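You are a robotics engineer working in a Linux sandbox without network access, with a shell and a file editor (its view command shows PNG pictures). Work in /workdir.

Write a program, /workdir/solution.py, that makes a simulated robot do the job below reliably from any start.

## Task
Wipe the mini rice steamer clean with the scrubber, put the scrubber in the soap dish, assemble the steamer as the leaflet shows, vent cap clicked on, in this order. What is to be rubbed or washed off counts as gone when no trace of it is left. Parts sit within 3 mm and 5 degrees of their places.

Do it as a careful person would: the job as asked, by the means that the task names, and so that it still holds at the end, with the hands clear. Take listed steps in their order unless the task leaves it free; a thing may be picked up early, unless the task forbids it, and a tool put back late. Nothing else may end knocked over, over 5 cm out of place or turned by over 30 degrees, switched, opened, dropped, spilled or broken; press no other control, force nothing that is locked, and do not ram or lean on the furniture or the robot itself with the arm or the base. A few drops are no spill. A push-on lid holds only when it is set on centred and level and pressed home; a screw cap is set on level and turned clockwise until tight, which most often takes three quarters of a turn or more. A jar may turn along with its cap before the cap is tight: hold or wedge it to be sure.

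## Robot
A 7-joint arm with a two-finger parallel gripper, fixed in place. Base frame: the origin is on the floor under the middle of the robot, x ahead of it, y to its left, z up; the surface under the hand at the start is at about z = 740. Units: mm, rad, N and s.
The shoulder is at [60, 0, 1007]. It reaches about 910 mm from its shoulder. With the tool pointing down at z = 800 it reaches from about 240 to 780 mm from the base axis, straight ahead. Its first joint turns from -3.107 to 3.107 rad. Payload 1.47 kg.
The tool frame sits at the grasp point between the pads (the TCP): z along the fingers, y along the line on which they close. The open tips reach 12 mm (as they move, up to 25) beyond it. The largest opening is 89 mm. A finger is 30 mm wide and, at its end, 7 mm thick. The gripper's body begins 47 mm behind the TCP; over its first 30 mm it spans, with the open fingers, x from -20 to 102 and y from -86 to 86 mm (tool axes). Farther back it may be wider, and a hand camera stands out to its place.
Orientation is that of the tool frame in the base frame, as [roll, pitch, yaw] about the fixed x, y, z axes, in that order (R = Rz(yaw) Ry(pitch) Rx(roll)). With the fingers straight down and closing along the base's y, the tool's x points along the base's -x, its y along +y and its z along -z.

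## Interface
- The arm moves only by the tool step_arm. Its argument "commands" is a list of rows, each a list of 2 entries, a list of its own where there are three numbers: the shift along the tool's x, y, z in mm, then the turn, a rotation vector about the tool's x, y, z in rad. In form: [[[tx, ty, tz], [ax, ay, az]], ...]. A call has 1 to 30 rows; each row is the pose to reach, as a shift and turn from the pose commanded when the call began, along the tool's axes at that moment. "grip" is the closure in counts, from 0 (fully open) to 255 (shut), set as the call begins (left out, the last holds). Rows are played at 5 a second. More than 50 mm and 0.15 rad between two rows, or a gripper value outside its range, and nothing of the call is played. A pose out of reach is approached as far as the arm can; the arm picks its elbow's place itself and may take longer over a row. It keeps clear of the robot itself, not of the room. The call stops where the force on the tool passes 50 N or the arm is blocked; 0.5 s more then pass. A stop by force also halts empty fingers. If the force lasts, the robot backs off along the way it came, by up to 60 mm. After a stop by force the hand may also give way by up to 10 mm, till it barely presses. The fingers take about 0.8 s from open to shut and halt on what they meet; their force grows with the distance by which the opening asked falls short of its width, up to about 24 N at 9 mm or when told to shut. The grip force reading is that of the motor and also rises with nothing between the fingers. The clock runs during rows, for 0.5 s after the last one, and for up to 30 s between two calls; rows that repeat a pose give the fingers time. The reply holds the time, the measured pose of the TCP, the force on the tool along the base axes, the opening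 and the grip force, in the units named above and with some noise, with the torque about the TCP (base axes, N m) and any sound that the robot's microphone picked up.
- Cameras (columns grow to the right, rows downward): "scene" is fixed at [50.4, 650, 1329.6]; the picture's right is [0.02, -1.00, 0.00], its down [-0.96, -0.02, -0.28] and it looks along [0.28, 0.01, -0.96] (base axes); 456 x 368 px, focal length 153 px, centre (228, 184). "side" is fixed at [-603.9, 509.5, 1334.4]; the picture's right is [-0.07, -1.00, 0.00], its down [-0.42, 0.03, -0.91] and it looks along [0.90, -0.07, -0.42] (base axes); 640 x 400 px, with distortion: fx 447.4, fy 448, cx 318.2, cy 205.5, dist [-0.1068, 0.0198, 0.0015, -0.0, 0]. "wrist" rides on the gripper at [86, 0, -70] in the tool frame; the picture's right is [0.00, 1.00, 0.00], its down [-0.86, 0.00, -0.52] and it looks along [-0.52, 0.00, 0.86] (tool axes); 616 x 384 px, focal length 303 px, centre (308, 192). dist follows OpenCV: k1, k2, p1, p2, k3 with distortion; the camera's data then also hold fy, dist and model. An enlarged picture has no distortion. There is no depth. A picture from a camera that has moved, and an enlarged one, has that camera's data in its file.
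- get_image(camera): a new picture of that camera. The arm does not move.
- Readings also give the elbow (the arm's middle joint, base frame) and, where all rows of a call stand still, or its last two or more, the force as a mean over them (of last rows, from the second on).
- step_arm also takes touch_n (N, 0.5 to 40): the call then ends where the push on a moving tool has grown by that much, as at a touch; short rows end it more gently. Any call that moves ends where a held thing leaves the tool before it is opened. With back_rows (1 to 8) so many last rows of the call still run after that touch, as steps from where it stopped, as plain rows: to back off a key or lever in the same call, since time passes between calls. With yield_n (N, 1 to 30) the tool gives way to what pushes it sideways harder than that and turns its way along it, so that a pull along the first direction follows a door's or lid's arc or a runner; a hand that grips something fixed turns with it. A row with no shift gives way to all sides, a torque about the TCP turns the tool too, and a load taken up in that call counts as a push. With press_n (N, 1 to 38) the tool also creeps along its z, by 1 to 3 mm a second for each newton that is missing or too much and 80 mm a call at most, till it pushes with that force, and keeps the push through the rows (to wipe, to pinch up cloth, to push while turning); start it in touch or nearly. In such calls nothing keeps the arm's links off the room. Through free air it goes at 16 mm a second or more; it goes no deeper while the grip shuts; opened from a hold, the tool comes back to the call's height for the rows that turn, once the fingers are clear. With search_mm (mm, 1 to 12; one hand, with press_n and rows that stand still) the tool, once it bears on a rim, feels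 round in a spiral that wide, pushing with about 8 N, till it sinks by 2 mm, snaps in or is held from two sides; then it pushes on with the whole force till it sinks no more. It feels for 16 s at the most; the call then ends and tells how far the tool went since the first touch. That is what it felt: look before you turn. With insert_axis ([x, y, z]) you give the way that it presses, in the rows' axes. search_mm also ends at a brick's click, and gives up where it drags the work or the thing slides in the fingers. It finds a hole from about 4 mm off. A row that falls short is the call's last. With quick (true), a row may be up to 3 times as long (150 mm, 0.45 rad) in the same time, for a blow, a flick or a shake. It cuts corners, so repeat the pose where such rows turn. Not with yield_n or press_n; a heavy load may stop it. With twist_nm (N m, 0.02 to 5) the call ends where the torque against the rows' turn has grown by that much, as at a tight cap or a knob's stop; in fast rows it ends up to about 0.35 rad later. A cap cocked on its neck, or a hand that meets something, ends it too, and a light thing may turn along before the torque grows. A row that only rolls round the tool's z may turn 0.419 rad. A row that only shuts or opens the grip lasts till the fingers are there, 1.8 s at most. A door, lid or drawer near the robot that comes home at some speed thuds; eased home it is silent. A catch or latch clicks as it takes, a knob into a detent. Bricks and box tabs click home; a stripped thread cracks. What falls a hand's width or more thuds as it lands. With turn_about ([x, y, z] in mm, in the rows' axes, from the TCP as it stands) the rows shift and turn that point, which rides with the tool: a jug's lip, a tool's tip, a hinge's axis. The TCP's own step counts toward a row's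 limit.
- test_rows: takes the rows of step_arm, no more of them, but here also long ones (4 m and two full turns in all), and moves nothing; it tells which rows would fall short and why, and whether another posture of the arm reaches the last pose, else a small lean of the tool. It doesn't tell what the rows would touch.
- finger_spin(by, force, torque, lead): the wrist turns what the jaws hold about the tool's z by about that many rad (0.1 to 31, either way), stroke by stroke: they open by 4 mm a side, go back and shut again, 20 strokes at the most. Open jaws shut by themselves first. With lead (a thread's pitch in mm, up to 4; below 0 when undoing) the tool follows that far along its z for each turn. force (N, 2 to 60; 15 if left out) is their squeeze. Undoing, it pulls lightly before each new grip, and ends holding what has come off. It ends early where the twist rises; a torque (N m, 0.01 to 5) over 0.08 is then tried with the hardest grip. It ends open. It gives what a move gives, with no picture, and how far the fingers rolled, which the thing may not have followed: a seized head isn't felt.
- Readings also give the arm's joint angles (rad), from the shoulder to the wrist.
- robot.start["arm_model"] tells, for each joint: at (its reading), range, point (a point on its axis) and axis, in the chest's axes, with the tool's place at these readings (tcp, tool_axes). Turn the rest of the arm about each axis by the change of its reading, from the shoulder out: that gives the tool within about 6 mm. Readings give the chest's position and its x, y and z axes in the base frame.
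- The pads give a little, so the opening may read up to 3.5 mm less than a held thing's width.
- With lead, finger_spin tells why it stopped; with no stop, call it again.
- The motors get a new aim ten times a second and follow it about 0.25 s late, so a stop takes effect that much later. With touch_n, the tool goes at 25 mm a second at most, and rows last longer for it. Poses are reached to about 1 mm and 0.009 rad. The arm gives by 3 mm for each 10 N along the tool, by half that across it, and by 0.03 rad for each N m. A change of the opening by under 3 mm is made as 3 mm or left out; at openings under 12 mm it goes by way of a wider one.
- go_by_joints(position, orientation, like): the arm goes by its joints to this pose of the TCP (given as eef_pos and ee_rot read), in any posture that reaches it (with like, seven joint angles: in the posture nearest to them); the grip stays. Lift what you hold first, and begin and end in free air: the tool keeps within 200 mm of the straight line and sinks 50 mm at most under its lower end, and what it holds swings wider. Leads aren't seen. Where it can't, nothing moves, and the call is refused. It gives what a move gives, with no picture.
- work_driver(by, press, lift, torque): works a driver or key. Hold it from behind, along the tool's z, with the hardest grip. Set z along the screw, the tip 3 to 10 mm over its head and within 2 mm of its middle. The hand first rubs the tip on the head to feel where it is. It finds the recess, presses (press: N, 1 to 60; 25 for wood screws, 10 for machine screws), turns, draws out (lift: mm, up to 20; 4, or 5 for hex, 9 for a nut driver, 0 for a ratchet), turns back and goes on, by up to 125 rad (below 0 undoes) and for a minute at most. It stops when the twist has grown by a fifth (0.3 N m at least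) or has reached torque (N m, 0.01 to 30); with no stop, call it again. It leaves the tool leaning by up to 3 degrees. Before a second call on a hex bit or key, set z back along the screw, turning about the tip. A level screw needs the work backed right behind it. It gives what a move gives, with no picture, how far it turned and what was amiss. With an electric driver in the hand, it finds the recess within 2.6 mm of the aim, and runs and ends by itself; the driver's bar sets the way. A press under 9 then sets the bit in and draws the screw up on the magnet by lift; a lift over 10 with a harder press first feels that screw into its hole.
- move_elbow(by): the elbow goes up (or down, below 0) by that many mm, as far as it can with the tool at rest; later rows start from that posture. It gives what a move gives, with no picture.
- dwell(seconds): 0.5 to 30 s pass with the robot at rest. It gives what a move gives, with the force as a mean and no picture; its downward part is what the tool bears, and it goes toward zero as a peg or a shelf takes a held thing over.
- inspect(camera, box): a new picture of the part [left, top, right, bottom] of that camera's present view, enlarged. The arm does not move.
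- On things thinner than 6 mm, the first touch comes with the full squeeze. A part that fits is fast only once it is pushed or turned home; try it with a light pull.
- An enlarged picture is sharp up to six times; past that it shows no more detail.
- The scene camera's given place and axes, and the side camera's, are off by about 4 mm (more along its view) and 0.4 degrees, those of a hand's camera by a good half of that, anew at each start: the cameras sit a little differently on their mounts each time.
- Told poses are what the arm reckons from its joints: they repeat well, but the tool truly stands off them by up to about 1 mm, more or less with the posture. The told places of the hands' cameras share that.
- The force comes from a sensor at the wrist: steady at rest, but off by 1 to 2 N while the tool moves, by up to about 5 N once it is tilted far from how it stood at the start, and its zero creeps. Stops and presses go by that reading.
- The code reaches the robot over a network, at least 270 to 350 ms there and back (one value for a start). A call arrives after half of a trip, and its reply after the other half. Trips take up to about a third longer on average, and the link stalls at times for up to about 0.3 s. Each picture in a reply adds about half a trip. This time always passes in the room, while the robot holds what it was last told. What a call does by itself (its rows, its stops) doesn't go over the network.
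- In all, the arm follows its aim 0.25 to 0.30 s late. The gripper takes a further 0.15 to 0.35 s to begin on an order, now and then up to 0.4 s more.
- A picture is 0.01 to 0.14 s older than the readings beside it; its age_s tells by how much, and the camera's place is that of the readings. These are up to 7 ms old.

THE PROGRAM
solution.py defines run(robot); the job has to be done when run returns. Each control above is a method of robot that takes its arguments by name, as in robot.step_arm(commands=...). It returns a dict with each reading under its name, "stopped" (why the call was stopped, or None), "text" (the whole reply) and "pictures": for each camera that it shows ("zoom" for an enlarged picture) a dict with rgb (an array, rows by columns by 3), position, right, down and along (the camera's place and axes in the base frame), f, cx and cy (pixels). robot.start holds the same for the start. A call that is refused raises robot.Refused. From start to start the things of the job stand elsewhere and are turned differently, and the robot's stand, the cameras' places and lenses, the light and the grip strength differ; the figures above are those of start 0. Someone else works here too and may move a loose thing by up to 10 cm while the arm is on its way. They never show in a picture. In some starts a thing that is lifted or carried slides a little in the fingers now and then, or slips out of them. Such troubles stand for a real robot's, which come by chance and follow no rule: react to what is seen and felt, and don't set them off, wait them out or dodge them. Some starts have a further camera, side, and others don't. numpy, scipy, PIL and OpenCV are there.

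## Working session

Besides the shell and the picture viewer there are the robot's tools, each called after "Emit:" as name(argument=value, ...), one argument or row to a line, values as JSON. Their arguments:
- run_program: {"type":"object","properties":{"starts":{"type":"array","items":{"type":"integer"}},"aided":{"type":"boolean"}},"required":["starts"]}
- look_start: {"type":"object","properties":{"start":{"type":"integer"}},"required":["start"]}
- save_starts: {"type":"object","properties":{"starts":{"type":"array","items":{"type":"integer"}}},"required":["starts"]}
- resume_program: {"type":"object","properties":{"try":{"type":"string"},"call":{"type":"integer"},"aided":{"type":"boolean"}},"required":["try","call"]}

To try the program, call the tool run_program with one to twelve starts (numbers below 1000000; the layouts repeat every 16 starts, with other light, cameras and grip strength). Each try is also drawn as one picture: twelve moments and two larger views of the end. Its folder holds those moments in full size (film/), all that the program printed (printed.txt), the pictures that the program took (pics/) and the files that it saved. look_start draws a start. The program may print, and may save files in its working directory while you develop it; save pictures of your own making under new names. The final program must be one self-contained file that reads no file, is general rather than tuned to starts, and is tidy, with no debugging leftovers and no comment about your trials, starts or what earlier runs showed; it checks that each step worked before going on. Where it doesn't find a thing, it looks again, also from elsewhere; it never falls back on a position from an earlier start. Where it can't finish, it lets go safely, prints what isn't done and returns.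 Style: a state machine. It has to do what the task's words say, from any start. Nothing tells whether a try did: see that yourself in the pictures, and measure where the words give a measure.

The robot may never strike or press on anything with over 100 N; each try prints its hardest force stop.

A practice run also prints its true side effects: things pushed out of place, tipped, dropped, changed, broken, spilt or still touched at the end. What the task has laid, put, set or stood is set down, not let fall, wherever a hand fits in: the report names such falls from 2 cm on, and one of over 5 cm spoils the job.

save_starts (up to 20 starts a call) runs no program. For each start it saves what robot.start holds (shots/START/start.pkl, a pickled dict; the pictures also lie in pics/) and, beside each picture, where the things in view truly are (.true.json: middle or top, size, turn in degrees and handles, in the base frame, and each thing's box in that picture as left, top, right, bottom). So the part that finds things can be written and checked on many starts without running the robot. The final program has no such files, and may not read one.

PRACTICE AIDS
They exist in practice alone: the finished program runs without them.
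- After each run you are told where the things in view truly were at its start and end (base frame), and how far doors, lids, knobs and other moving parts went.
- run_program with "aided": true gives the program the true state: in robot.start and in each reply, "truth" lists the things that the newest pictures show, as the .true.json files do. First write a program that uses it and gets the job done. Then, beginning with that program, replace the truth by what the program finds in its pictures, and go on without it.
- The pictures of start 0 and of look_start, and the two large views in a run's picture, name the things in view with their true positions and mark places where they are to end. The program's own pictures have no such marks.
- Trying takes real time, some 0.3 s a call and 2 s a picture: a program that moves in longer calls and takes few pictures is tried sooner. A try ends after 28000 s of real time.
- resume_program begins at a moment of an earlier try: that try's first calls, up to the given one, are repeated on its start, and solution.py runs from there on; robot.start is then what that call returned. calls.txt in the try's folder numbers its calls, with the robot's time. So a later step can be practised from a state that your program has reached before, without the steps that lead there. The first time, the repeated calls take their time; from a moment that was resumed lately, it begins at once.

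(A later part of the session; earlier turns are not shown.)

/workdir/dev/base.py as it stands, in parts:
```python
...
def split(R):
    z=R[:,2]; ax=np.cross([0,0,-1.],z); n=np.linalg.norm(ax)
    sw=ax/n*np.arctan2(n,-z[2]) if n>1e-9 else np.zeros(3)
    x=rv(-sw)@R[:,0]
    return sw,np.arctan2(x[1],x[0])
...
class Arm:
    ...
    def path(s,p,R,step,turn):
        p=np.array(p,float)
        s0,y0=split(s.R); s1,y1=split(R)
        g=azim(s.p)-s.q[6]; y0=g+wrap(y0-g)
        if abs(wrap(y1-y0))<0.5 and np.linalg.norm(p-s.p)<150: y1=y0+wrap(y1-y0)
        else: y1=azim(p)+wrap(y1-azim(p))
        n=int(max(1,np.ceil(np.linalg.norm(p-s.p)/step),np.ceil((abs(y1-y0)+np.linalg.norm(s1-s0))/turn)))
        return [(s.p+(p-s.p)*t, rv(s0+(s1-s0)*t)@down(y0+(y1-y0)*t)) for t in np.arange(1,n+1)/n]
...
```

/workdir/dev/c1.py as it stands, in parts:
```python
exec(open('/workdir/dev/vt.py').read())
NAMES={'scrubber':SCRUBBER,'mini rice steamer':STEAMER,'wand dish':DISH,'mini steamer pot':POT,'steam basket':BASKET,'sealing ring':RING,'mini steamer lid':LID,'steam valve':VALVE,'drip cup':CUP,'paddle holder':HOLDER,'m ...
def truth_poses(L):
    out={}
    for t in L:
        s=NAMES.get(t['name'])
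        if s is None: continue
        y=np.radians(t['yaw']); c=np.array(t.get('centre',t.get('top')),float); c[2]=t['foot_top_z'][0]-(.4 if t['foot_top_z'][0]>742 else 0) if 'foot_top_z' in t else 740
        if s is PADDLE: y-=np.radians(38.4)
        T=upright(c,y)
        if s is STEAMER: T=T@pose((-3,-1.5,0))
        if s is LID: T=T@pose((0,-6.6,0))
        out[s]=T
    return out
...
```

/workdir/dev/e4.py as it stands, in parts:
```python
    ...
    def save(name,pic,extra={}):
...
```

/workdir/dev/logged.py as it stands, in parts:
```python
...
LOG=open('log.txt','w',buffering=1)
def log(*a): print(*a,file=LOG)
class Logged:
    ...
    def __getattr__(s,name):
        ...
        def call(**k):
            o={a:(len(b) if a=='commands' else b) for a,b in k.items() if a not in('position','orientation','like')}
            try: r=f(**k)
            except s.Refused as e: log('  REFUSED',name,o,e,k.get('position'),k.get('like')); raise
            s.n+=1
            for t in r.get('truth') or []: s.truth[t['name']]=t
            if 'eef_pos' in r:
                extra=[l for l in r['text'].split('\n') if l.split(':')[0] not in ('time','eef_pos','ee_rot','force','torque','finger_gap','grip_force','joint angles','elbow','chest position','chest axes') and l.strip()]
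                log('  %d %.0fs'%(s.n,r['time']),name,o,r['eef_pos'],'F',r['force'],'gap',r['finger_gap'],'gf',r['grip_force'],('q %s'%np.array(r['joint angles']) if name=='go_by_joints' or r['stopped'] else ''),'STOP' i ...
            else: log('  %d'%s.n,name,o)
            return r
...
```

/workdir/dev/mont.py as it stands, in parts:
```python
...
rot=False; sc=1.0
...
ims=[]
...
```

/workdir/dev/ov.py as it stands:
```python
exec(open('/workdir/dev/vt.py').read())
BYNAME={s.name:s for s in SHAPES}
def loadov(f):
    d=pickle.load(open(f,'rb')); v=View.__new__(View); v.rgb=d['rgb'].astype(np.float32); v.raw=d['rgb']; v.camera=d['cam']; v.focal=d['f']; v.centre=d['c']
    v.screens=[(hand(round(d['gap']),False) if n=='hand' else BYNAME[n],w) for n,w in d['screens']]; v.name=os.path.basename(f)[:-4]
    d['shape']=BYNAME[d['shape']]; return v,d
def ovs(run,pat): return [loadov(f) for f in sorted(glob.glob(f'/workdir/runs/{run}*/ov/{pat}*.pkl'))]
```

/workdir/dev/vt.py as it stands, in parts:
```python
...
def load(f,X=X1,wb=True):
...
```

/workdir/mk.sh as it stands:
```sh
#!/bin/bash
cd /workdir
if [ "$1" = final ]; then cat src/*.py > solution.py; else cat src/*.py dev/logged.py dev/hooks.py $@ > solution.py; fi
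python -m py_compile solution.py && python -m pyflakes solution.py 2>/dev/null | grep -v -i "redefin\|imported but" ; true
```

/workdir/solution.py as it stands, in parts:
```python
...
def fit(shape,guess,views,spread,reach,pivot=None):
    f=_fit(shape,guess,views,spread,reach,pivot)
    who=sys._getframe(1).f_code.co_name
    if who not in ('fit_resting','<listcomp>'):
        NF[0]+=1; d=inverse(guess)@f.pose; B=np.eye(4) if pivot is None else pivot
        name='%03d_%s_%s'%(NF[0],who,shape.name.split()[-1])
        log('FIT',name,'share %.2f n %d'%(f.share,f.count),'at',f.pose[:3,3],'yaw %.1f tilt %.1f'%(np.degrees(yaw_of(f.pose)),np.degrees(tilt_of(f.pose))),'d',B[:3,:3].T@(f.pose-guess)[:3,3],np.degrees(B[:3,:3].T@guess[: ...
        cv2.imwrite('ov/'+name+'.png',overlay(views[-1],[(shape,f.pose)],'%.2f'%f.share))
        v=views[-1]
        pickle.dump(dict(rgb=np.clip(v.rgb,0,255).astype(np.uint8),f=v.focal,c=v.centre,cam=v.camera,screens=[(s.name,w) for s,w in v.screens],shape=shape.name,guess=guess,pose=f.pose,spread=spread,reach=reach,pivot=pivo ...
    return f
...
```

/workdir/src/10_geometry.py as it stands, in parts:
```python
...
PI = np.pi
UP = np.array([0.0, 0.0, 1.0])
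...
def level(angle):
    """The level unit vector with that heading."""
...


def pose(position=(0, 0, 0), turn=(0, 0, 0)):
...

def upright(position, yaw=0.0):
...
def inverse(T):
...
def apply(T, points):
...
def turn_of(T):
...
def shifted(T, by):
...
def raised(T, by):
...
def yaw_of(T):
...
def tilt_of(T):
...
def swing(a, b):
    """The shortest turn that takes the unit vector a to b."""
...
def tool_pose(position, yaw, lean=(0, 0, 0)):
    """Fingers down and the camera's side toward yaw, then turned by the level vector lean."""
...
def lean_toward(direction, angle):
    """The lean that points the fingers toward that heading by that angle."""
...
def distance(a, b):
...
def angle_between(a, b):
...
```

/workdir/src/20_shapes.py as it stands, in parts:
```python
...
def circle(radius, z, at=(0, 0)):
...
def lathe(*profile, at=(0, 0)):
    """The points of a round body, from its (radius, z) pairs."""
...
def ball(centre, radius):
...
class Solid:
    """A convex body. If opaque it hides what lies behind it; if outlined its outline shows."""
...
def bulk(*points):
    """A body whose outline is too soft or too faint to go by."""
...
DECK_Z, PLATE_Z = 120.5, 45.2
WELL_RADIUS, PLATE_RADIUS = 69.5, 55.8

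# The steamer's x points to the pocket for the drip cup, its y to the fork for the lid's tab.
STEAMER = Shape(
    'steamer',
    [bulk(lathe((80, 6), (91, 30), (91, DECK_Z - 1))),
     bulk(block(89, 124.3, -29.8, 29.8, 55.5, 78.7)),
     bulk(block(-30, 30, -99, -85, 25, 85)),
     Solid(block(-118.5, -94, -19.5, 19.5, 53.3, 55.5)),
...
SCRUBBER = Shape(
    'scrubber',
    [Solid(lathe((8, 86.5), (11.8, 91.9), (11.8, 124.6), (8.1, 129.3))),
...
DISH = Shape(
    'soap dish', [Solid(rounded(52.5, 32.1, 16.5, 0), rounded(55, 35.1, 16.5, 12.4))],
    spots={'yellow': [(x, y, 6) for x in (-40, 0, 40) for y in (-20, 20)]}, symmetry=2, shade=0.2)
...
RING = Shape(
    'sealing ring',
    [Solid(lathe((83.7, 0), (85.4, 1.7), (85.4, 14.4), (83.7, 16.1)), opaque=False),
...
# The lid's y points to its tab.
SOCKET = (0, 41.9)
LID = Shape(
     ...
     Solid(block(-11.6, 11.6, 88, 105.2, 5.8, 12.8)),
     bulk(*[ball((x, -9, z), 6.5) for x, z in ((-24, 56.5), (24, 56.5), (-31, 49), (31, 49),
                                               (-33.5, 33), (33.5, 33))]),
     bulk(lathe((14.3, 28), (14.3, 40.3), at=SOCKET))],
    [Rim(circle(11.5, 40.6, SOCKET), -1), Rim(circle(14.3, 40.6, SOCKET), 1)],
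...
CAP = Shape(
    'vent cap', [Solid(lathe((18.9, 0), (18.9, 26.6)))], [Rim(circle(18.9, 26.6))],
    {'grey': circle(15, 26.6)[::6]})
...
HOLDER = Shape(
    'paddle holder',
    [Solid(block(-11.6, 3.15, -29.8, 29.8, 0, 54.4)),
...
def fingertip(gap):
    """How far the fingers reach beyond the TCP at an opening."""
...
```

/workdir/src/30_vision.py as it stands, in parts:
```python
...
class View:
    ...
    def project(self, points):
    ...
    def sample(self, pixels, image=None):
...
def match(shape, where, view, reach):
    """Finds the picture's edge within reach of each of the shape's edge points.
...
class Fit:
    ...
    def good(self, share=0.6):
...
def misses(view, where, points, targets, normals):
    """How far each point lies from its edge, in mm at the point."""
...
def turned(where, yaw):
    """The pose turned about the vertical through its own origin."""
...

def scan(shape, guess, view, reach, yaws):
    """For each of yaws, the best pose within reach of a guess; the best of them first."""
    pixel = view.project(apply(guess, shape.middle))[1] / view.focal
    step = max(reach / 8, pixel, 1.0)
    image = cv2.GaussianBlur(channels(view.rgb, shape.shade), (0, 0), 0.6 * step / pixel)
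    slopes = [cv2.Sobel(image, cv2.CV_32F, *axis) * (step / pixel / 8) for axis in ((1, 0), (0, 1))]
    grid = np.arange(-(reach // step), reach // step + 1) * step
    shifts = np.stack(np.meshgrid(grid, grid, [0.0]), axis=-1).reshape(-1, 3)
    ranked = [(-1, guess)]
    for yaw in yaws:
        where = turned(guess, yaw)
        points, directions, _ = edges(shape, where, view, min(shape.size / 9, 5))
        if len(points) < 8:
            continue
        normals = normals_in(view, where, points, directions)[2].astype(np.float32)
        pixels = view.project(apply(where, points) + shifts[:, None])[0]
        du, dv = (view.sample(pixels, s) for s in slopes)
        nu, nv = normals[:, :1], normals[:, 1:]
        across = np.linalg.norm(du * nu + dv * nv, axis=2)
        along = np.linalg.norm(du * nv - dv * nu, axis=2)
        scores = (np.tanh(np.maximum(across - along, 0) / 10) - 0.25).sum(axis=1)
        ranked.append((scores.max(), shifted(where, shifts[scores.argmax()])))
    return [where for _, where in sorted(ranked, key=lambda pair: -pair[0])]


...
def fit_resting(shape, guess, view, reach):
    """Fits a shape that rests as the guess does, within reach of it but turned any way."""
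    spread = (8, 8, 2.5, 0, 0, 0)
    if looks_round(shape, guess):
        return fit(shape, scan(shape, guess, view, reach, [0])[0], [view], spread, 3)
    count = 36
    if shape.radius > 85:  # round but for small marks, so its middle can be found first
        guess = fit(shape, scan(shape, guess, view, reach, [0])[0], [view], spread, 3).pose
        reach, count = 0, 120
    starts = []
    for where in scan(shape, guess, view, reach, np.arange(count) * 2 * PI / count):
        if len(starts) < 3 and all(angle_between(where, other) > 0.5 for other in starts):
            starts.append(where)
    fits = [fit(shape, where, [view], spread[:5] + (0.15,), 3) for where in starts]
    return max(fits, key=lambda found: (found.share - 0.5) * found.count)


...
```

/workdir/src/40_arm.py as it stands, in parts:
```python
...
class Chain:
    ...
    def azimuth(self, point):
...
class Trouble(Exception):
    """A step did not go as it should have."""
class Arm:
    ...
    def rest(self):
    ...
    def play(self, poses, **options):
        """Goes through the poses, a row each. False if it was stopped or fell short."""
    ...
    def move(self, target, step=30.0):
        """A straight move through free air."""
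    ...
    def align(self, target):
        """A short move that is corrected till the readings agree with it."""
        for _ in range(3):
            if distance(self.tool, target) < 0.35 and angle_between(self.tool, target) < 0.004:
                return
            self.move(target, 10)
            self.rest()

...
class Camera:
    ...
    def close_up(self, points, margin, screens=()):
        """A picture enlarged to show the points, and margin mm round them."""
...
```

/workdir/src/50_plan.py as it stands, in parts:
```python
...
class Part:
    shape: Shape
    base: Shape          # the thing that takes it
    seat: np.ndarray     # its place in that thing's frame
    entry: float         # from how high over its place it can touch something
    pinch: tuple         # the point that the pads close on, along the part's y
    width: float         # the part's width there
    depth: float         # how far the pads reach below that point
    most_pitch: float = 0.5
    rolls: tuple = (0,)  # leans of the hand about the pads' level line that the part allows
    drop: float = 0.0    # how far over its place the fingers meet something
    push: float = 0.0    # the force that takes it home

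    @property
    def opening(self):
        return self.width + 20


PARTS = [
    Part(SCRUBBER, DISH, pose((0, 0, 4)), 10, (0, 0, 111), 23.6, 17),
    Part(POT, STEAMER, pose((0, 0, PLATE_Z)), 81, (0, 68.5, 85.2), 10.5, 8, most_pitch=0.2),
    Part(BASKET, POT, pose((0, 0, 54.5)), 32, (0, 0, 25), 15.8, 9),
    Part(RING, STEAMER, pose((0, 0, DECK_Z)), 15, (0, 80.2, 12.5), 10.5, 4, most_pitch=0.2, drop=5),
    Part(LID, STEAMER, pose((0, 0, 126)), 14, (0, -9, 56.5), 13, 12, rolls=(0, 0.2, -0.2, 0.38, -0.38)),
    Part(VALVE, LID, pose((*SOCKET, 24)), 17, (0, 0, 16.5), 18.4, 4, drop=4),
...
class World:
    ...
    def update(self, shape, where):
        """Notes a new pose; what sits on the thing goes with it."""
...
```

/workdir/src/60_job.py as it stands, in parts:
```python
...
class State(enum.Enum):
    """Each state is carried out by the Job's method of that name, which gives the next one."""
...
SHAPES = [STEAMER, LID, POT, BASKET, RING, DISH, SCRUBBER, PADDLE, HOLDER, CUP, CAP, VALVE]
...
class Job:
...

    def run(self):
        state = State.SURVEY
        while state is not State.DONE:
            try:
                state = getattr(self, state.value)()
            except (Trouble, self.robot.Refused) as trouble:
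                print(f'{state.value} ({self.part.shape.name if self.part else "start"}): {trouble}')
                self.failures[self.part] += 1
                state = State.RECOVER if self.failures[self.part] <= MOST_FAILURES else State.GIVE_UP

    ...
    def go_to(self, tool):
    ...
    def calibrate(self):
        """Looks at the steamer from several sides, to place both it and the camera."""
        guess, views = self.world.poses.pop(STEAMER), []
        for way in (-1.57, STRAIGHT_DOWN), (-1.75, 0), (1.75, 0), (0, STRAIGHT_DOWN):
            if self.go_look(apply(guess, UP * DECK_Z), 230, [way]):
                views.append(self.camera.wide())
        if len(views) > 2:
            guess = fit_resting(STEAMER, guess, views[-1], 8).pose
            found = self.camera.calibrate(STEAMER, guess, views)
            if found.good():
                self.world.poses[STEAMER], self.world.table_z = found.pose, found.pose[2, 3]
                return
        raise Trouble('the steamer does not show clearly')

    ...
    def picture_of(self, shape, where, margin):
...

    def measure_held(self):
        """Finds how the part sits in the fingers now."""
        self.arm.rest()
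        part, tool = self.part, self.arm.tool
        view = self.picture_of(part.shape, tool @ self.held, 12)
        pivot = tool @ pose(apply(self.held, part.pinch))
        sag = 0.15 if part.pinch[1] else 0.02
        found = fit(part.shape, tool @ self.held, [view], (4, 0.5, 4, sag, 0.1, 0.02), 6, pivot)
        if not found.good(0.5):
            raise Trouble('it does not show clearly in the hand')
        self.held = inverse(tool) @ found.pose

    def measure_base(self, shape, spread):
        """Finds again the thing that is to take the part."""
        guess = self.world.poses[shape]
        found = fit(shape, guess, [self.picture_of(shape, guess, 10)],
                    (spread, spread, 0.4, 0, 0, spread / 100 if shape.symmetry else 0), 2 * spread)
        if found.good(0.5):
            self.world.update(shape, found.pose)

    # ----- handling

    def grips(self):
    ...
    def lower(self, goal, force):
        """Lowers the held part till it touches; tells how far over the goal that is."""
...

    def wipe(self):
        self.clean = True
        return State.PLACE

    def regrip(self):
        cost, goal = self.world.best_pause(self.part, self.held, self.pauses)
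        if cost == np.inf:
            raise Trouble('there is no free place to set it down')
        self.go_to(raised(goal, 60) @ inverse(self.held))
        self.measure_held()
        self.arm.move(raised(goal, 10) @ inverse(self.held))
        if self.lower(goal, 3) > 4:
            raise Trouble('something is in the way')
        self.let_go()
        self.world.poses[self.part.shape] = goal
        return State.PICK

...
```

View /workdir/v/a.png

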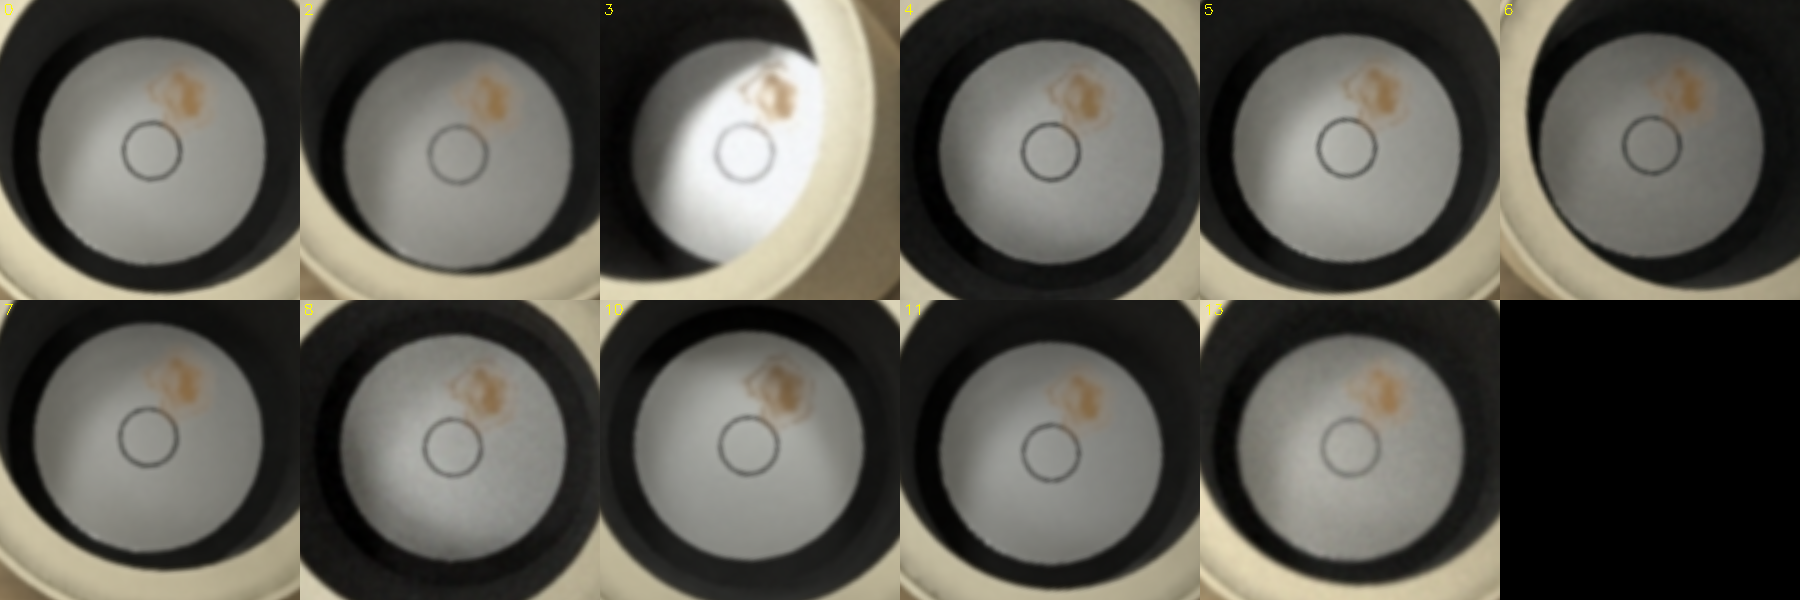

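```bash
cd /workdir && python - <<'EOF'
import re
def sub(f,a,b,n=1):
    s=open(f).read(); assert s.count(a)>=1,(f,a); open(f,'w').write(s.replace(a,b) if n==0 else s.replace(a,b,n))
sub('src/20_shapes.py',"""     bulk(*[ball((x, -9, z), 6.5) for x, z in ((-24, 56.5), (24, 56.5), (-31, 49), (31, 49),
                                               (-33.5, 33), (33.5, 33))]),
     bulk(lathe((14.3, 28), (14.3, 40.3), at=SOCKET))],""","""     Solid(*[ball((side * x, HANDLE_Y, z), 6.8) for x, z in ((24, 56.5), (31, 49), (34.5, 32))
             for side in (1, -1)]),
     bulk(lathe((14.3, 28), (14.3, 40.3), at=SOCKET))],""")
sub('src/20_shapes.py',"SOCKET = (0, 41.9)","SOCKET, HANDLE_Y = (0, 41.9), -16.4")
sub('src/50_plan.py',"(0, -9, 56.5), 13, 12,","(0, HANDLE_Y, 56.5), 13.6, 12,")
sub('src/50_plan.py',"    push: float = 0.0    # the force that takes it home\n","    push: float = 0.0    # the force that takes it home\n    sag: float = 0.0     # how far it may hang down when it is held by its rim\n")
sub('src/50_plan.py',"10.5, 8, most_pitch=0.2)","10.5, 8, most_pitch=0.2, sag=0.1)")
sub('src/50_plan.py',"most_pitch=0.2, drop=5)","most_pitch=0.2, drop=5, sag=0.1)")
sub('src/30_vision.py','''def scan(shape, guess, view, reach, yaws):
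    """For each of yaws, the best pose within reach of a guess; the best of them first."""
    pixel = view.project(apply(guess, shape.middle))[1] / view.focal''','''def scan(shape, guesses, view, reach, plane=((1, 0, 0), (0, 1, 0))):
    """Shifts each guess to the best place within reach in a plane; the best of them first."""
    pixel = view.project(apply(guesses[0], shape.middle))[1] / view.focal''')
sub('src/30_vision.py','''    shifts = np.stack(np.meshgrid(grid, grid, [0.0]), axis=-1).reshape(-1, 3)
    ranked = [(-1, guess)]
    for yaw in yaws:
        where = turned(guess, yaw)
''','''    shifts = np.stack(np.meshgrid(grid, grid), axis=-1).reshape(-1, 2) @ np.array(plane, float)
    ranked = [(-np.inf, guesses[0])]
    for where in guesses:
''')
sub('src/30_vision.py',"scan(shape, guess, view, reach, [0])","scan(shape, [guess], view, reach)",0)
sub('src/30_vision.py',"scan(shape, guess, view, reach, np.arange(count) * 2 * PI / count)","scan(shape, [turned(guess, 2 * PI * k / count) for k in range(count)], view, reach)")
sub('src/40_arm.py','''        for _ in range(3):
            if distance(self.tool, target) < 0.35 and angle_between(self.tool, target) < 0.004:
                return
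''','''        for _ in range(2):
            if distance(self.tool, target) < 0.9 and angle_between(self.tool, target) < 0.008:
                return
''')
s=open('src/60_job.py').read()
a=s.index("    def measure_held(self):"); b=s.index("    def measure_base(")
s=s[:a]+'''    def measure_held(self):
        """Finds how the part sits in the fingers now; it may have slid along the pads."""
        self.arm.rest()
        if not self.grips():
            raise Trouble('it has slipped out of the fingers')
        part, tool = self.part, self.arm.tool
        guess, pads = tool @ self.held, tool @ pose((0, 0, fingertip(self.arm.gap) - part.depth))
        view = self.picture_of(part.shape, guess, 15)
        spread = (4, 0.5, 4, part.sag + 0.015, 0.1, 0.005)
        found = fit(part.shape, guess, [view], spread, 3, pads)
        if not found.good(0.85):
            guesses = [pads @ pose(turn=(sag, pitch, 0)) @ inverse(pads) @ guess
                       for sag in {0, part.sag, -part.sag} for pitch in np.arange(-5, 6) * 0.06]
            for start in scan(part.shape, guesses, view, 13, tool[:3, [0, 2]].T)[:4]:
                other = fit(part.shape, start, [view], spread, 3, pads)
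                if other.good(found.share + 0.05):
                    found = other
        if not found.good(0.5):
            raise Trouble('it does not show clearly in the hand')
        self.held = inverse(tool) @ found.pose

'''+s[b:]
a=s.index("    def wipe(self):"); b=s.index("    def regrip(")
s=s[:a]+'''    def stains(self, yaw):
        """The points of the steamer's plate that show a stain, seen past the scrubber."""
        plate = self.world.poses[STEAMER] @ pose(UP * PLATE_Z)
        self.go_to(tool_pose(plate[:3, 3] + UP * 300 - level(yaw) * 50, yaw, lean_toward(yaw, 0.15)))
        view = self.camera.close_up(apply(plate, circle(PLATE_RADIUS, 0)), 8)
        grid = np.stack(np.meshgrid(*[np.arange(-60, 61.0)] * 2, [0]), axis=-1)[:, :, 0]
        rgb = cv2.blur(view.sample(view.project(apply(plate, grid))[0]), (3, 3))
        on_plate = np.linalg.norm(grid, axis=2) < PLATE_RADIUS - 3
        redness = np.log((rgb[..., 0] + 5) / (rgb[..., 2] + 5))
        redness -= np.median(redness[on_plate])
        debug_plate(view, rgb, redness * on_plate)
        return apply(plate, grid[on_plate & (redness > 0.12)])

    def scrub(self, spots, yaw):
        """Rubs the spots, to and fro along the line on which the pads close."""
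        arm, plate = self.arm, upright(apply(self.world.poses[STEAMER], UP * PLATE_Z), yaw)
        spots = apply(inverse(plate), spots)
        middle = (spots.min(axis=0) + spots.max(axis=0)) / 2
        x = np.clip(middle[0], -33, 33)
        limit = np.sqrt(40 ** 2 - x ** 2)
        y = np.clip(middle[1], 15 - limit, limit - 15)
        self.go_to(raised(plate @ pose((x, y, 0)), 95) @ self.spun(plate))
        self.measure_held()
        goal = plate @ pose((x, y, 0)) @ self.spun(plate) @ self.held
        arm.move(raised(goal, 12) @ inverse(self.held), 15)
        short = self.lower(goal, 3)
        print('wipe short', short)
        start = arm.tool
        arm.play([shifted(start, plate[:3, 1] * 15 * np.sin(2 * PI * k / 10)) for k in range(1, 31)], press_n=6)
        arm.move(raised(arm.tool, 20), 10)

    def spun(self, plate):
        """The tool's pose, in the plate's frame, that has the scrubber upright over its middle."""
        tool = tool_pose((0, 0, 0), 0)
        tool = pose(turn=swing((tool @ self.held)[:3, 2], UP)) @ tool
        return shifted(tool, -(tool @ self.held)[:3, 3])

    def wipe(self):
        yaw = self.arm.chain.azimuth(self.world.poses[STEAMER][:3, 3])
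        spots = self.stains(yaw)
        for _ in range(6):
            self.scrub(spots, yaw)
            print('left', len(self.stains(yaw)))
        self.clean = True
        return State.PLACE

'''+s[b:]
open('src/60_job.py','w').write(s)
EOF
cat > dev/hooks.py <<'EOF'
import pickle, os, sys, traceback, io
os.makedirs('ov',exist_ok=True); os.makedirs('st',exist_ok=True)
def overlay(v,items,txt=''):
    im=np.clip(v.rgb[...,::-1],0,255).astype(np.uint8).copy()
    for shape,where in items:
        p,q,n,ok=match(shape,where,v,0.8)
        if len(p):
            r=np.abs(misses(v,where,p,q,n))
            for u,o,e in zip(v.project(apply(where,p))[0],ok,r):
                cv2.circle(im,tuple(np.round(u*16).astype(int).tolist()),20,(0,255,0) if o and e<.6 else (255,0,255),-1,cv2.LINE_AA,4)
    cv2.putText(im,txt,(3,30),0,.5,(0,255,255),1); return im
_fit=fit; NF=[0]; RESUME=None; PATCH=None; STOP_AFTER=None
TN={'scrubber':'scrubber','steamer':'mini rice steamer','soap dish':'wand dish','pot':'mini steamer pot','basket':'steam basket','sealing ring':'sealing ring','lid':'mini steamer lid','valve':'steam valve','drip cup':'drip cup','paddle holder':'paddle holder','paddle':'mini rice paddle','vent cap':'vent cap'}
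def tr(shape):
    t=JOB.robot.truth.get(TN[shape.name])
    return '' if not t else 'T %s y%s t%s z%s'%(t.get('centre',t.get('top')),t.get('yaw'),t.get('tilt'),t.get('foot_top_z'))
def fit(shape,guess,views,spread,reach,pivot=None):
    f=_fit(shape,guess,views,spread,reach,pivot)
    fr=sys._getframe(1); who=fr.f_code.co_name
    if who=='<listcomp>': who=fr.f_back.f_code.co_name
    if who not in ('fit_resting',):
        NF[0]+=1; d=inverse(guess)@f.pose; B=np.eye(4) if pivot is None else pivot
        name='%03d_%s_%s'%(NF[0],who,shape.name.split()[-1])
        log('FIT',name,'%.2f n%d'%(f.share,f.count),f.pose[:3,3].round(1),'y%.1f t%.1f'%(np.degrees(yaw_of(f.pose)),np.degrees(tilt_of(f.pose))),'d',(B[:3,:3].T@(f.pose-guess)[:3,3]).round(1),np.degrees(B[:3,:3].T@guess[:3,:3]@turn_of(d)).round(1),tr(shape))
        cv2.imwrite('ov/'+name+'.jpg',overlay(views[-1],[(shape,f.pose)],'%.2f'%f.share),[1,92])
        v=views[-1]
        pickle.dump(dict(rgb=cv2.imencode('.png',np.clip(v.rgb,0,255).astype(np.uint8))[1],f=v.focal,c=v.centre,cam=v.camera,screens=[(s.name,w) for s,w in v.screens],shape=shape.name,guess=guess,pose=f.pose,spread=spread,reach=reach,pivot=pivot,gap=JOB.arm.gap,tool=JOB.arm.tool),open('ov/'+name+'.pkl','wb'))
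    return f
def debug_plate(view,rgb,red):
    NF[0]+=1; a=np.clip(rgb[::-1,:,::-1],0,255).astype(np.uint8); b=np.clip(red[::-1]*1000+100,0,255).astype(np.uint8)
    im=np.zeros((384,616+384,3),np.uint8); v=np.clip(view.rgb[...,::-1],0,255).astype(np.uint8)[:384,:616]; im[:v.shape[0],:v.shape[1]]=v
    im[:363,616:616+363]=cv2.resize(b,None,fx=3,fy=3)[...,None]
    cv2.imwrite('ov/%03d_plate.png'%NF[0],im); np.save('ov/%03d_plate.npy'%NF[0],rgb); log('PLATE',NF[0],'max %.3f'%red.max(),'bright %.0f'%rgb.max(),[(red>t).sum() for t in (.04,.06,.08,.12,.2)])
_print=print
def print(*a,**k):
    if 'file' not in k: _print('>>',*a,file=LOG)
    _print(*a,**k)
class _P(pickle.Pickler):
    def persistent_id(s,o):
        if isinstance(o,Shape): return ('s',o.name)
        if isinstance(o,Part): return ('p',o.shape.name)
        if isinstance(o,Logged): return ('r','')
        if isinstance(o,State): return ('e',o.value)
        if type(o) in (Job,Arm,Chain,Camera,World,Solid): return ('o',type(o).__name__,id(o),_dump(o.__dict__) if id(o) not in SEEN and not SEEN.add(id(o)) else None)
SEEN=set()
def _dump(o):
    b=io.BytesIO(); _P(b).dump(o); return b.getvalue()
def _load(b,robot,memo):
    class U(pickle.Unpickler):
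        def persistent_load(s,p):
            if p[0]=='s': return next(x for x in SHAPES if x.name==p[1])
            if p[0]=='p': return next(x for x in PARTS if x.shape.name==p[1])
            if p[0]=='r': return robot
            if p[0]=='e': return State(p[1])
            if p[2] not in memo: memo[p[2]]=object.__new__(globals()[p[1]])
            if p[3] is not None: memo[p[2]].__dict__.update(_load(p[3],robot,memo))
            return memo[p[2]]
    return U(io.BytesIO(b)).load()
for _s in State:
    if _s is State.DONE: continue
    def _w(f,name):
        def g(self):
            log('==',name,self.part.shape.name if self.part else '','call',self.robot.n)
            SEEN.clear()
            if not os.path.exists('st/%d.pkl'%self.robot.n): open('st/%d.pkl'%self.robot.n,'wb').write(_dump((self,name)))
            try: r=f(self)
            except Exception as e: log('!!',repr(e) if isinstance(e,Trouble) else traceback.format_exc()); raise
            if name=='survey':
                log('   ','; '.join('%s %s %.0f'%(s.name,w[:3,3].round(0),np.degrees(yaw_of(w))) for s,w in self.world.poses.items()))
            if STOP_AFTER and STOP_AFTER(self,name): return State.DONE
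            return r
        return g
    setattr(Job,_s.value,_w(getattr(Job,_s.value),_s.value))
def run(robot):
    global JOB
    R=Logged(robot)
    if RESUME:
        JOB,name=_load(open(RESUME,'rb').read(),R,{}); R.n=int(os.path.basename(RESUME)[:-4])
        if PATCH: PATCH(JOB)
        JOB.run(State(name))
    else:
        JOB=Job(R); JOB.run()
EOF
python - <<'EOF'
s=open('/workdir/src/60_job.py').read()
s=s.replace("    def run(self):\n        state = State.SURVEY\n","    def run(self, state=State.SURVEY):\n")
open('/workdir/src/60_job.py','w').write(s)
s=open('/workdir/dev/logged.py').read()
s=s.replace("""'joint angles','elbow',""","""'joint angles','elbow','mean force',"joints allow a turn about the tool's z of",""")
s=s.replace("r['eef_pos'],'F',r['force'],","r['eef_pos'],'F',r['force'],'M',r['torque'],")
open('/workdir/dev/logged.py','w').write(s)
s=open('/workdir/dev/ov.py').read()
s=s.replace("d=pickle.load(open(f,'rb')); v=","d=pickle.load(open(f,'rb')); d['rgb']=d['rgb'] if d['rgb'].ndim==3 else cv2.imdecode(d['rgb'],1); v=")
open('/workdir/dev/ov.py','w').write(s)
EOF
./mk.sh; df -h /workdir | tail -1
```

```text
/dev/vda        252G  2.0G   80G   3% /
```

Emit:
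run_program(
  starts=[0],
  aided=true,
)

```text
start 0: the program ran to its end; ended at 712 s after 436 calls; force stops 0; side effects: mini vent cap is still touched; picture: runs/012_start0/film.png
truly, at the start (base frame, mm): scrubber middle [350.0, 709.0, 809.0], turned 135.0 degrees; mini rice steamer middle [396.0, 485.0, 812.0], turned -40.0 degrees; wand dish top [257.0, 344.0, 744.0], turned -133.0 degrees; mini steamer pot middle [151.0, 579.0, 787.0], turned 135.0 degrees; steam basket middle [561.0, 122.0, 761.0], turned 134.0 degrees; sealing ring middle [619.0, 320.0, 752.0], turned -46.0 degrees; mini steamer lid middle [205.0, 767.0, 776.0], turned 73.0 degrees; steam valve middle [76.0, 702.0, 754.0], turned 135.0 degrees; drip cup middle [332.0, 267.0, 764.0], turned -31.0 degrees; paddle holder middle [23.0, 644.0, 771.0], turned 30.0 degrees; mini rice paddle middle [722.0, 217.0, 750.0], turned 84.0 degrees; vent cap middle [508.0, 238.0, 757.0], turned 134.0 degrees
truly, at the end (base frame, mm): scrubber middle [257.0, 346.0, 809.0], turned -168.0 degrees; mini rice steamer middle [396.0, 485.0, 812.0], turned -40.0 degrees; wand dish top [257.0, 344.0, 744.0], turned -133.0 degrees; mini steamer pot middle [394.0, 487.0, 829.0], turned 125.0 degrees; steam basket middle [394.0, 487.0, 858.0], turned 170.0 degrees; sealing ring middle [392.0, 487.0, 870.0], turned -10.0 degrees; mini steamer lid middle [423.0, 481.0, 916.0], turned 5.0 degrees; steam valve middle [420.0, 516.0, 924.0], turned 140.0 degrees; drip cup middle [332.0, 267.0, 764.0], turned -31.0 degrees; paddle holder middle [23.0, 644.0, 771.0], turned 30.0 degrees; mini rice paddle middle [722.0, 216.0, 750.0], turned 84.0 degrees; vent cap middle [420.0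, 516.0, 927.0], turned -145.0 degrees; soap dish middle [257.0, 344.0, 747.0], turned -133.0 degrees; leaflet middle [684.0, 663.0, 873.0], turned -33.0 degrees; dish tray middle [180.0, 685.0, 746.0], turned -45.0 degrees; dish tray middle [592.0, 230.0, 746.0], turned -45.0 degrees
survey (start): the steamer is not to be seen
wipe short 0.8910896961626804
left 0
wipe short 0.605821755704028
left 0
wipe short 0.48704233384239615
left 0
wipe short 0.6350966302394454
left 0
wipe short 0.6679512862680212
left 0
wipe short 0.7702271305010981
left 0
scrubber: short by 2.2
scrubber: [1.16 0.87 4.71] [-0.06  0.05  0.05] 1.0
pot: short by 0.3
pot: [ 0.72  1.03 45.83] [ 0.06  0.21 -0.18] 0.9623655913978495
basket: short by 0.3
basket: [-0.34  0.18 54.63] [-0.05  0.02 -0.23] 0.9937888198757764
sealing ring: short by 5.2
sealing ring: [ -0.84   0.06 121.32] [ 0.09 -0.06  0.1 ] 0.9782608695652174
lid: short by 5.4
lid: [  0.7   -0.46 130.44] [-0.24 -0.2   0.45] 0.974025974025974
valve: short by 6.1
valve: [ 0.14 40.84 28.12] [0.32 0.55 0.19] 1.0
vent cap: short by 1.2
check (vent cap): the arm did not get through
vent cap: short by 11.9
place (vent cap): it meets something on the way in
vent cap: short by 11.5
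place (vent cap): it meets something on the way in
vent cap: short by 13.7
place (vent cap): it meets something on the way in
vent cap: short by 11.5
place (vent cap): it meets something on the way in
vent cap: short by 11.4
place (vent cap): it meets something on the way in
vent cap: short by 14.1
place (vent cap): it meets something on the way in
Not done: vent cap, drip cup, paddle holder, paddle
```

```bash
cd /workdir && L=runs/012_start0/log.txt; sed -n 1,36p $L | cut -c1-150; grep -n "PLATE" $L; awk '/== wipe/{c++} c==1' $L | sed -n 1,24p | cut -c1-200; rm -f v/a.png; python dev/mont.py v/a.png 2 $(ls runs/012_start0/ov/*plate.png | head -4)
```

```text
== survey  call 0
  1 7s step_arm {'commands': 30} [331.0, 423.5, 1054.2] F [-0.6, 0.3, 0.4] M [-0.05, -0.06, -0.03] gap 88.9 gf 0.1   
  2 8s dwell {'seconds': 0.5} [330.9, 423.4, 1054.3] F [-0.8, 0.3, 0.3] M [-0.04, -0.09, -0.05] gap 88.9 gf 0.0   
  3 get_image {'camera': 'wrist'}
  4 12s step_arm {'commands': 9} [134.6, 597.6, 1055.1] F [-0.4, 0.1, -0.2] M [0.01, -0.04, -0.01] gap 88.9 gf 0.0   
  5 13s step_arm {'commands': 2} [139.1, 636.5, 1054.5] F [-0.2, -0.3, 0.4] M [0.02, -0.02, 0.0] gap 88.9 gf 0.1   
  6 14s dwell {'seconds': 0.5} [138.9, 636.3, 1054.2] F [-0.5, -0.1, -0.1] M [0.02, -0.06, -0.03] gap 88.9 gf 0.1   
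  7 get_image {'camera': 'wrist'}
  8 16s step_arm {'commands': 2} [133.9, 596.6, 1054.3] F [-0.3, 0.0, 0.0] M [0.01, -0.03, -0.02] gap 88.9 gf 0.0   
  9 21s step_arm {'commands': 18} [524.4, 221.5, 1055.5] F [-0.7, -0.8, 0.2] M [0.08, -0.07, 0.03] gap 88.9 gf 0.1   
  10 22s step_arm {'commands': 1} [523.9, 219.4, 1054.6] F [-0.5, 0.0, 0.0] M [0.01, -0.07, -0.01] gap 88.9 gf 0.0   
  11 23s dwell {'seconds': 0.5} [523.9, 219.6, 1054.5] F [-0.6, 0.1, 0.3] M [-0.01, -0.06, -0.01] gap 88.9 gf 0.1   
  12 get_image {'camera': 'wrist'}
  13 27s step_arm {'commands': 10} [259.7, 313.4, 1054.7] F [-0.4, -0.2, 1.0] M [-0.03, -0.02, -0.01] gap 88.9 gf 0.1   
  14 28s dwell {'seconds': 0.5} [260.2, 313.4, 1054.8] F [-0.6, -0.2, 0.5] M [0.0, -0.05, -0.02] gap 88.9 gf 0.1   
  15 get_image {'camera': 'wrist'}
  16 31s step_arm {'commands': 10} [73.7, 528.0, 1055.0] F [-0.6, -0.2, 0.6] M [-0.01, -0.08, -0.04] gap 88.9 gf 0.1   
  17 33s dwell {'seconds': 0.5} [73.6, 527.6, 1054.8] F [-0.9, 0.1, 0.4] M [-0.04, -0.11, -0.05] gap 88.9 gf 0.0   
  18 get_image {'camera': 'wrist'}
  19 38s step_arm {'commands': 20} [452.0, 116.2, 1055.7] F [-1.1, -0.1, 0.6] M [0.0, -0.12, -0.02] gap 88.9 gf 0.0   
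  20 40s dwell {'seconds': 0.5} [452.1, 116.6, 1055.9] F [-0.9, -0.4, 0.0] M [0.05, -0.11, 0.02] gap 88.9 gf 0.0   
  21 get_image {'camera': 'wrist'}
  22 44s step_arm {'commands': 14} [389.1, 515.7, 1053.5] F [-0.6, 0.1, 0.3] M [-0.02, -0.06, -0.03] gap 88.9 gf 0.0   
  23 45s step_arm {'commands': 1} [399.7, 533.4, 1054.7] F [-0.8, 0.0, 0.1] M [0.01, -0.09, -0.03] gap 88.9 gf 0.1   
  24 46s dwell {'seconds': 0.5} [399.9, 533.0, 1055.0] F [-0.7, -0.2, 0.2] M [0.01, -0.09, -0.03] gap 88.9 gf 0.1   
  25 get_image {'camera': 'wrist'}
  26 48s step_arm {'commands': 1} [388.7, 516.2, 1054.6] F [-0.5, -0.3, 0.2] M [0.03, -0.04, -0.01] gap 88.9 gf 0.1   
  27 51s step_arm {'commands': 7} [175.8, 590.0, 1055.2] F [-0.6, -0.5, 0.2] M [0.06, -0.07, -0.03] gap 88.9 gf 0.0   
  28 53s step_arm {'commands': 6} [206.0, 748.0, 1052.8] F [-0.7, 0.3, 0.5] M [-0.06, -0.08, -0.04] gap 88.9 gf 0.1   
  29 54s dwell {'seconds': 0.5} [206.0, 747.8, 1053.3] F [-0.6, -0.2, -0.1] M [0.04, -0.07, -0.04] gap 88.9 gf 0.1   
  30 get_image {'camera': 'wrist'}
  31 57s step_arm {'commands': 6} [177.2, 590.5, 1053.1] F [-0.5, -0.3, 0.2] M [0.03, -0.06, -0.02] gap 88.9 gf 0.2   
  32 61s step_arm {'commands': 15} [578.1, 317.7, 1055.9] F [-1.1, -0.2, 0.0] M [0.03, -0.12, -0.02] gap 88.9 gf 0.0   
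  33 62s step_arm {'commands': 1} [595.4, 326.4, 1054.7] F [-0.9, 0.1, 0.3] M [-0.02, -0.12, -0.03] gap 88.9 gf 0.1   
  34 63s dwell {'seconds': 0.5} [595.2, 326.3, 1054.6] F [-1.0, 0.0, 0.1] M [-0.01, -0.12, -0.03] gap 88.9 gf 0.1   
  35 get_image {'camera': 'wrist'}
98:PLATE 5 max 0.566 bright 192 [np.int64(1439), np.int64(966), np.int64(793), np.int64(584), np.int64(336)]
113:PLATE 7 max 0.077 bright 197 [np.int64(573), np.int64(72), np.int64(0), np.int64(0), np.int64(0)]
129:PLATE 9 max 0.074 bright 191 [np.int64(529), np.int64(47), np.int64(0), np.int64(0), np.int64(0)]
145:PLATE 11 max 0.073 bright 216 [np.int64(558), np.int64(46), np.int64(0), np.int64(0), np.int64(0)]
161:PLATE 13 max 0.076 bright 210 [np.int64(561), np.int64(70), np.int64(0), np.int64(0), np.int64(0)]
177:PLATE 15 max 0.069 bright 216 [np.int64(509), np.int64(42), np.int64(0), np.int64(0), np.int64(0)]
193:PLATE 17 max 0.076 bright 188 [np.int64(589), np.int64(62), np.int64(0), np.int64(0), np.int64(0)]
== wipe scrubber call 81
  82 164s step_arm {'commands': 6} [364.7, 444.1, 1086.6] F [-0.4, -0.1, -0.7] M [0.03, -0.07, 0.0] gap 24.2 gf 24.2   
  83 166s dwell {'seconds': 0.5} [364.6, 444.5, 1086.3] F [-0.5, -0.2, -0.8] M [0.05, -0.09, 0.0] gap 24.2 gf 23.9   
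  84 inspect {'camera': 'wrist', 'box': [254, 29, 362, 141]}
PLATE 5 max 0.566 bright 192 [np.int64(1439), np.int64(966), np.int64(793), np.int64(584), np.int64(336)]
  85 168s step_arm {'commands': 3} [417.6, 492.7, 1048.3] F [-1.2, -0.4, -0.4] M [0.05, -0.19, -0.03] gap 24.2 gf 23.6   
  86 169s step_arm {'commands': 2} [416.3, 493.2, 1003.5] F [-0.6, -0.2, 0.0] M [0.01, -0.08, -0.02] gap 24.2 gf 24.3   
  87 170s dwell {'seconds': 0.5} [416.3, 493.1, 1003.8] F [-0.6, -0.1, -0.1] M [0.0, -0.08, -0.02] gap 24.2 gf 24.3   
  88 inspect {'camera': 'wrist', 'box': [220, 150, 384, 374]}
FIT 006_measure_held_scrubber 0.97 n74 [418.5 497.1 879.9] y-19.7 t0.3 d [-0.5  0.4  0.9] [0.  0.1 0. ] T [419.0, 497.0, 944.0] y115.0 t0 z[879.0, 1009.0]
  89 173s step_arm {'commands': 6} [416.5, 493.1, 922.6] F [-1.0, -0.2, -0.5] M [0.04, -0.13, -0.02] gap 24.2 gf 23.8   
  90 175s step_arm {'commands': 6, 'touch_n': 3} [416.5, 493.8, 911.0] F [-0.8, -0.1, 0.6] M [0.05, -0.08, -0.02] gap 24.2 gf 23.9 q [ 0.98  0.31 -0.04  1.92  0.01  0.58 -0.03] STOP stopped in row 6: 
>> wipe short 0.8910896961626804
  91 182s step_arm {'commands': 30, 'press_n': 6} [420.1, 495.2, 910.8] F [1.1, -0.6, 6.4] M [-0.11, -0.1, -0.01] gap 24.2 gf 24.4   
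  92 183s step_arm {'commands': 3} [418.0, 495.1, 926.4] F [-1.0, 0.1, -0.4] M [-0.02, -0.13, -0.04] gap 24.2 gf 23.1   
  93 186s step_arm {'commands': 7} [418.8, 494.4, 1050.0] F [-0.4, 0.4, -0.4] M [-0.04, -0.06, -0.02] gap 24.2 gf 24.1   
  94 187s step_arm {'commands': 3} [364.7, 444.8, 1085.4] F [-0.2, 0.0, -1.1] M [0.01, -0.03, 0.0] gap 24.2 gf 23.8   
  95 188s dwell {'seconds': 0.5} [364.7, 444.7, 1085.7] F [-0.2, 0.2, -0.4] M [-0.03, -0.04, -0.01] gap 24.2 gf 23.3   
  96 inspect {'camera': 'wrist', 'box': [255, 30, 362, 142]}
PLATE 7 max 0.077 bright 197 [np.int64(573), np.int64(72), np.int64(0), np.int64(0), np.int64(0)]
>> left 0
  97 190s step_arm {'commands': 3} [416.9, 493.3, 1049.3] F [-0.5, 0.1, -0.3] M [-0.02, -0.07, -0.02] gap 24.2 gf 23.5   
  98 192s step_arm {'commands': 2} [416.8, 494.1, 1005.4] F [-0.6, 0.0, 0.2] M [-0.02, -0.06, -0.02] gap 24.2 gf 24.0   
  99 193s dwell {'seconds': 0.5} [416.8, 494.0, 1005.7] F [-0.7, 0.2, 0.0] M [-0.04, -0.07, -0.02] gap 24.2 gf 23.4   
```

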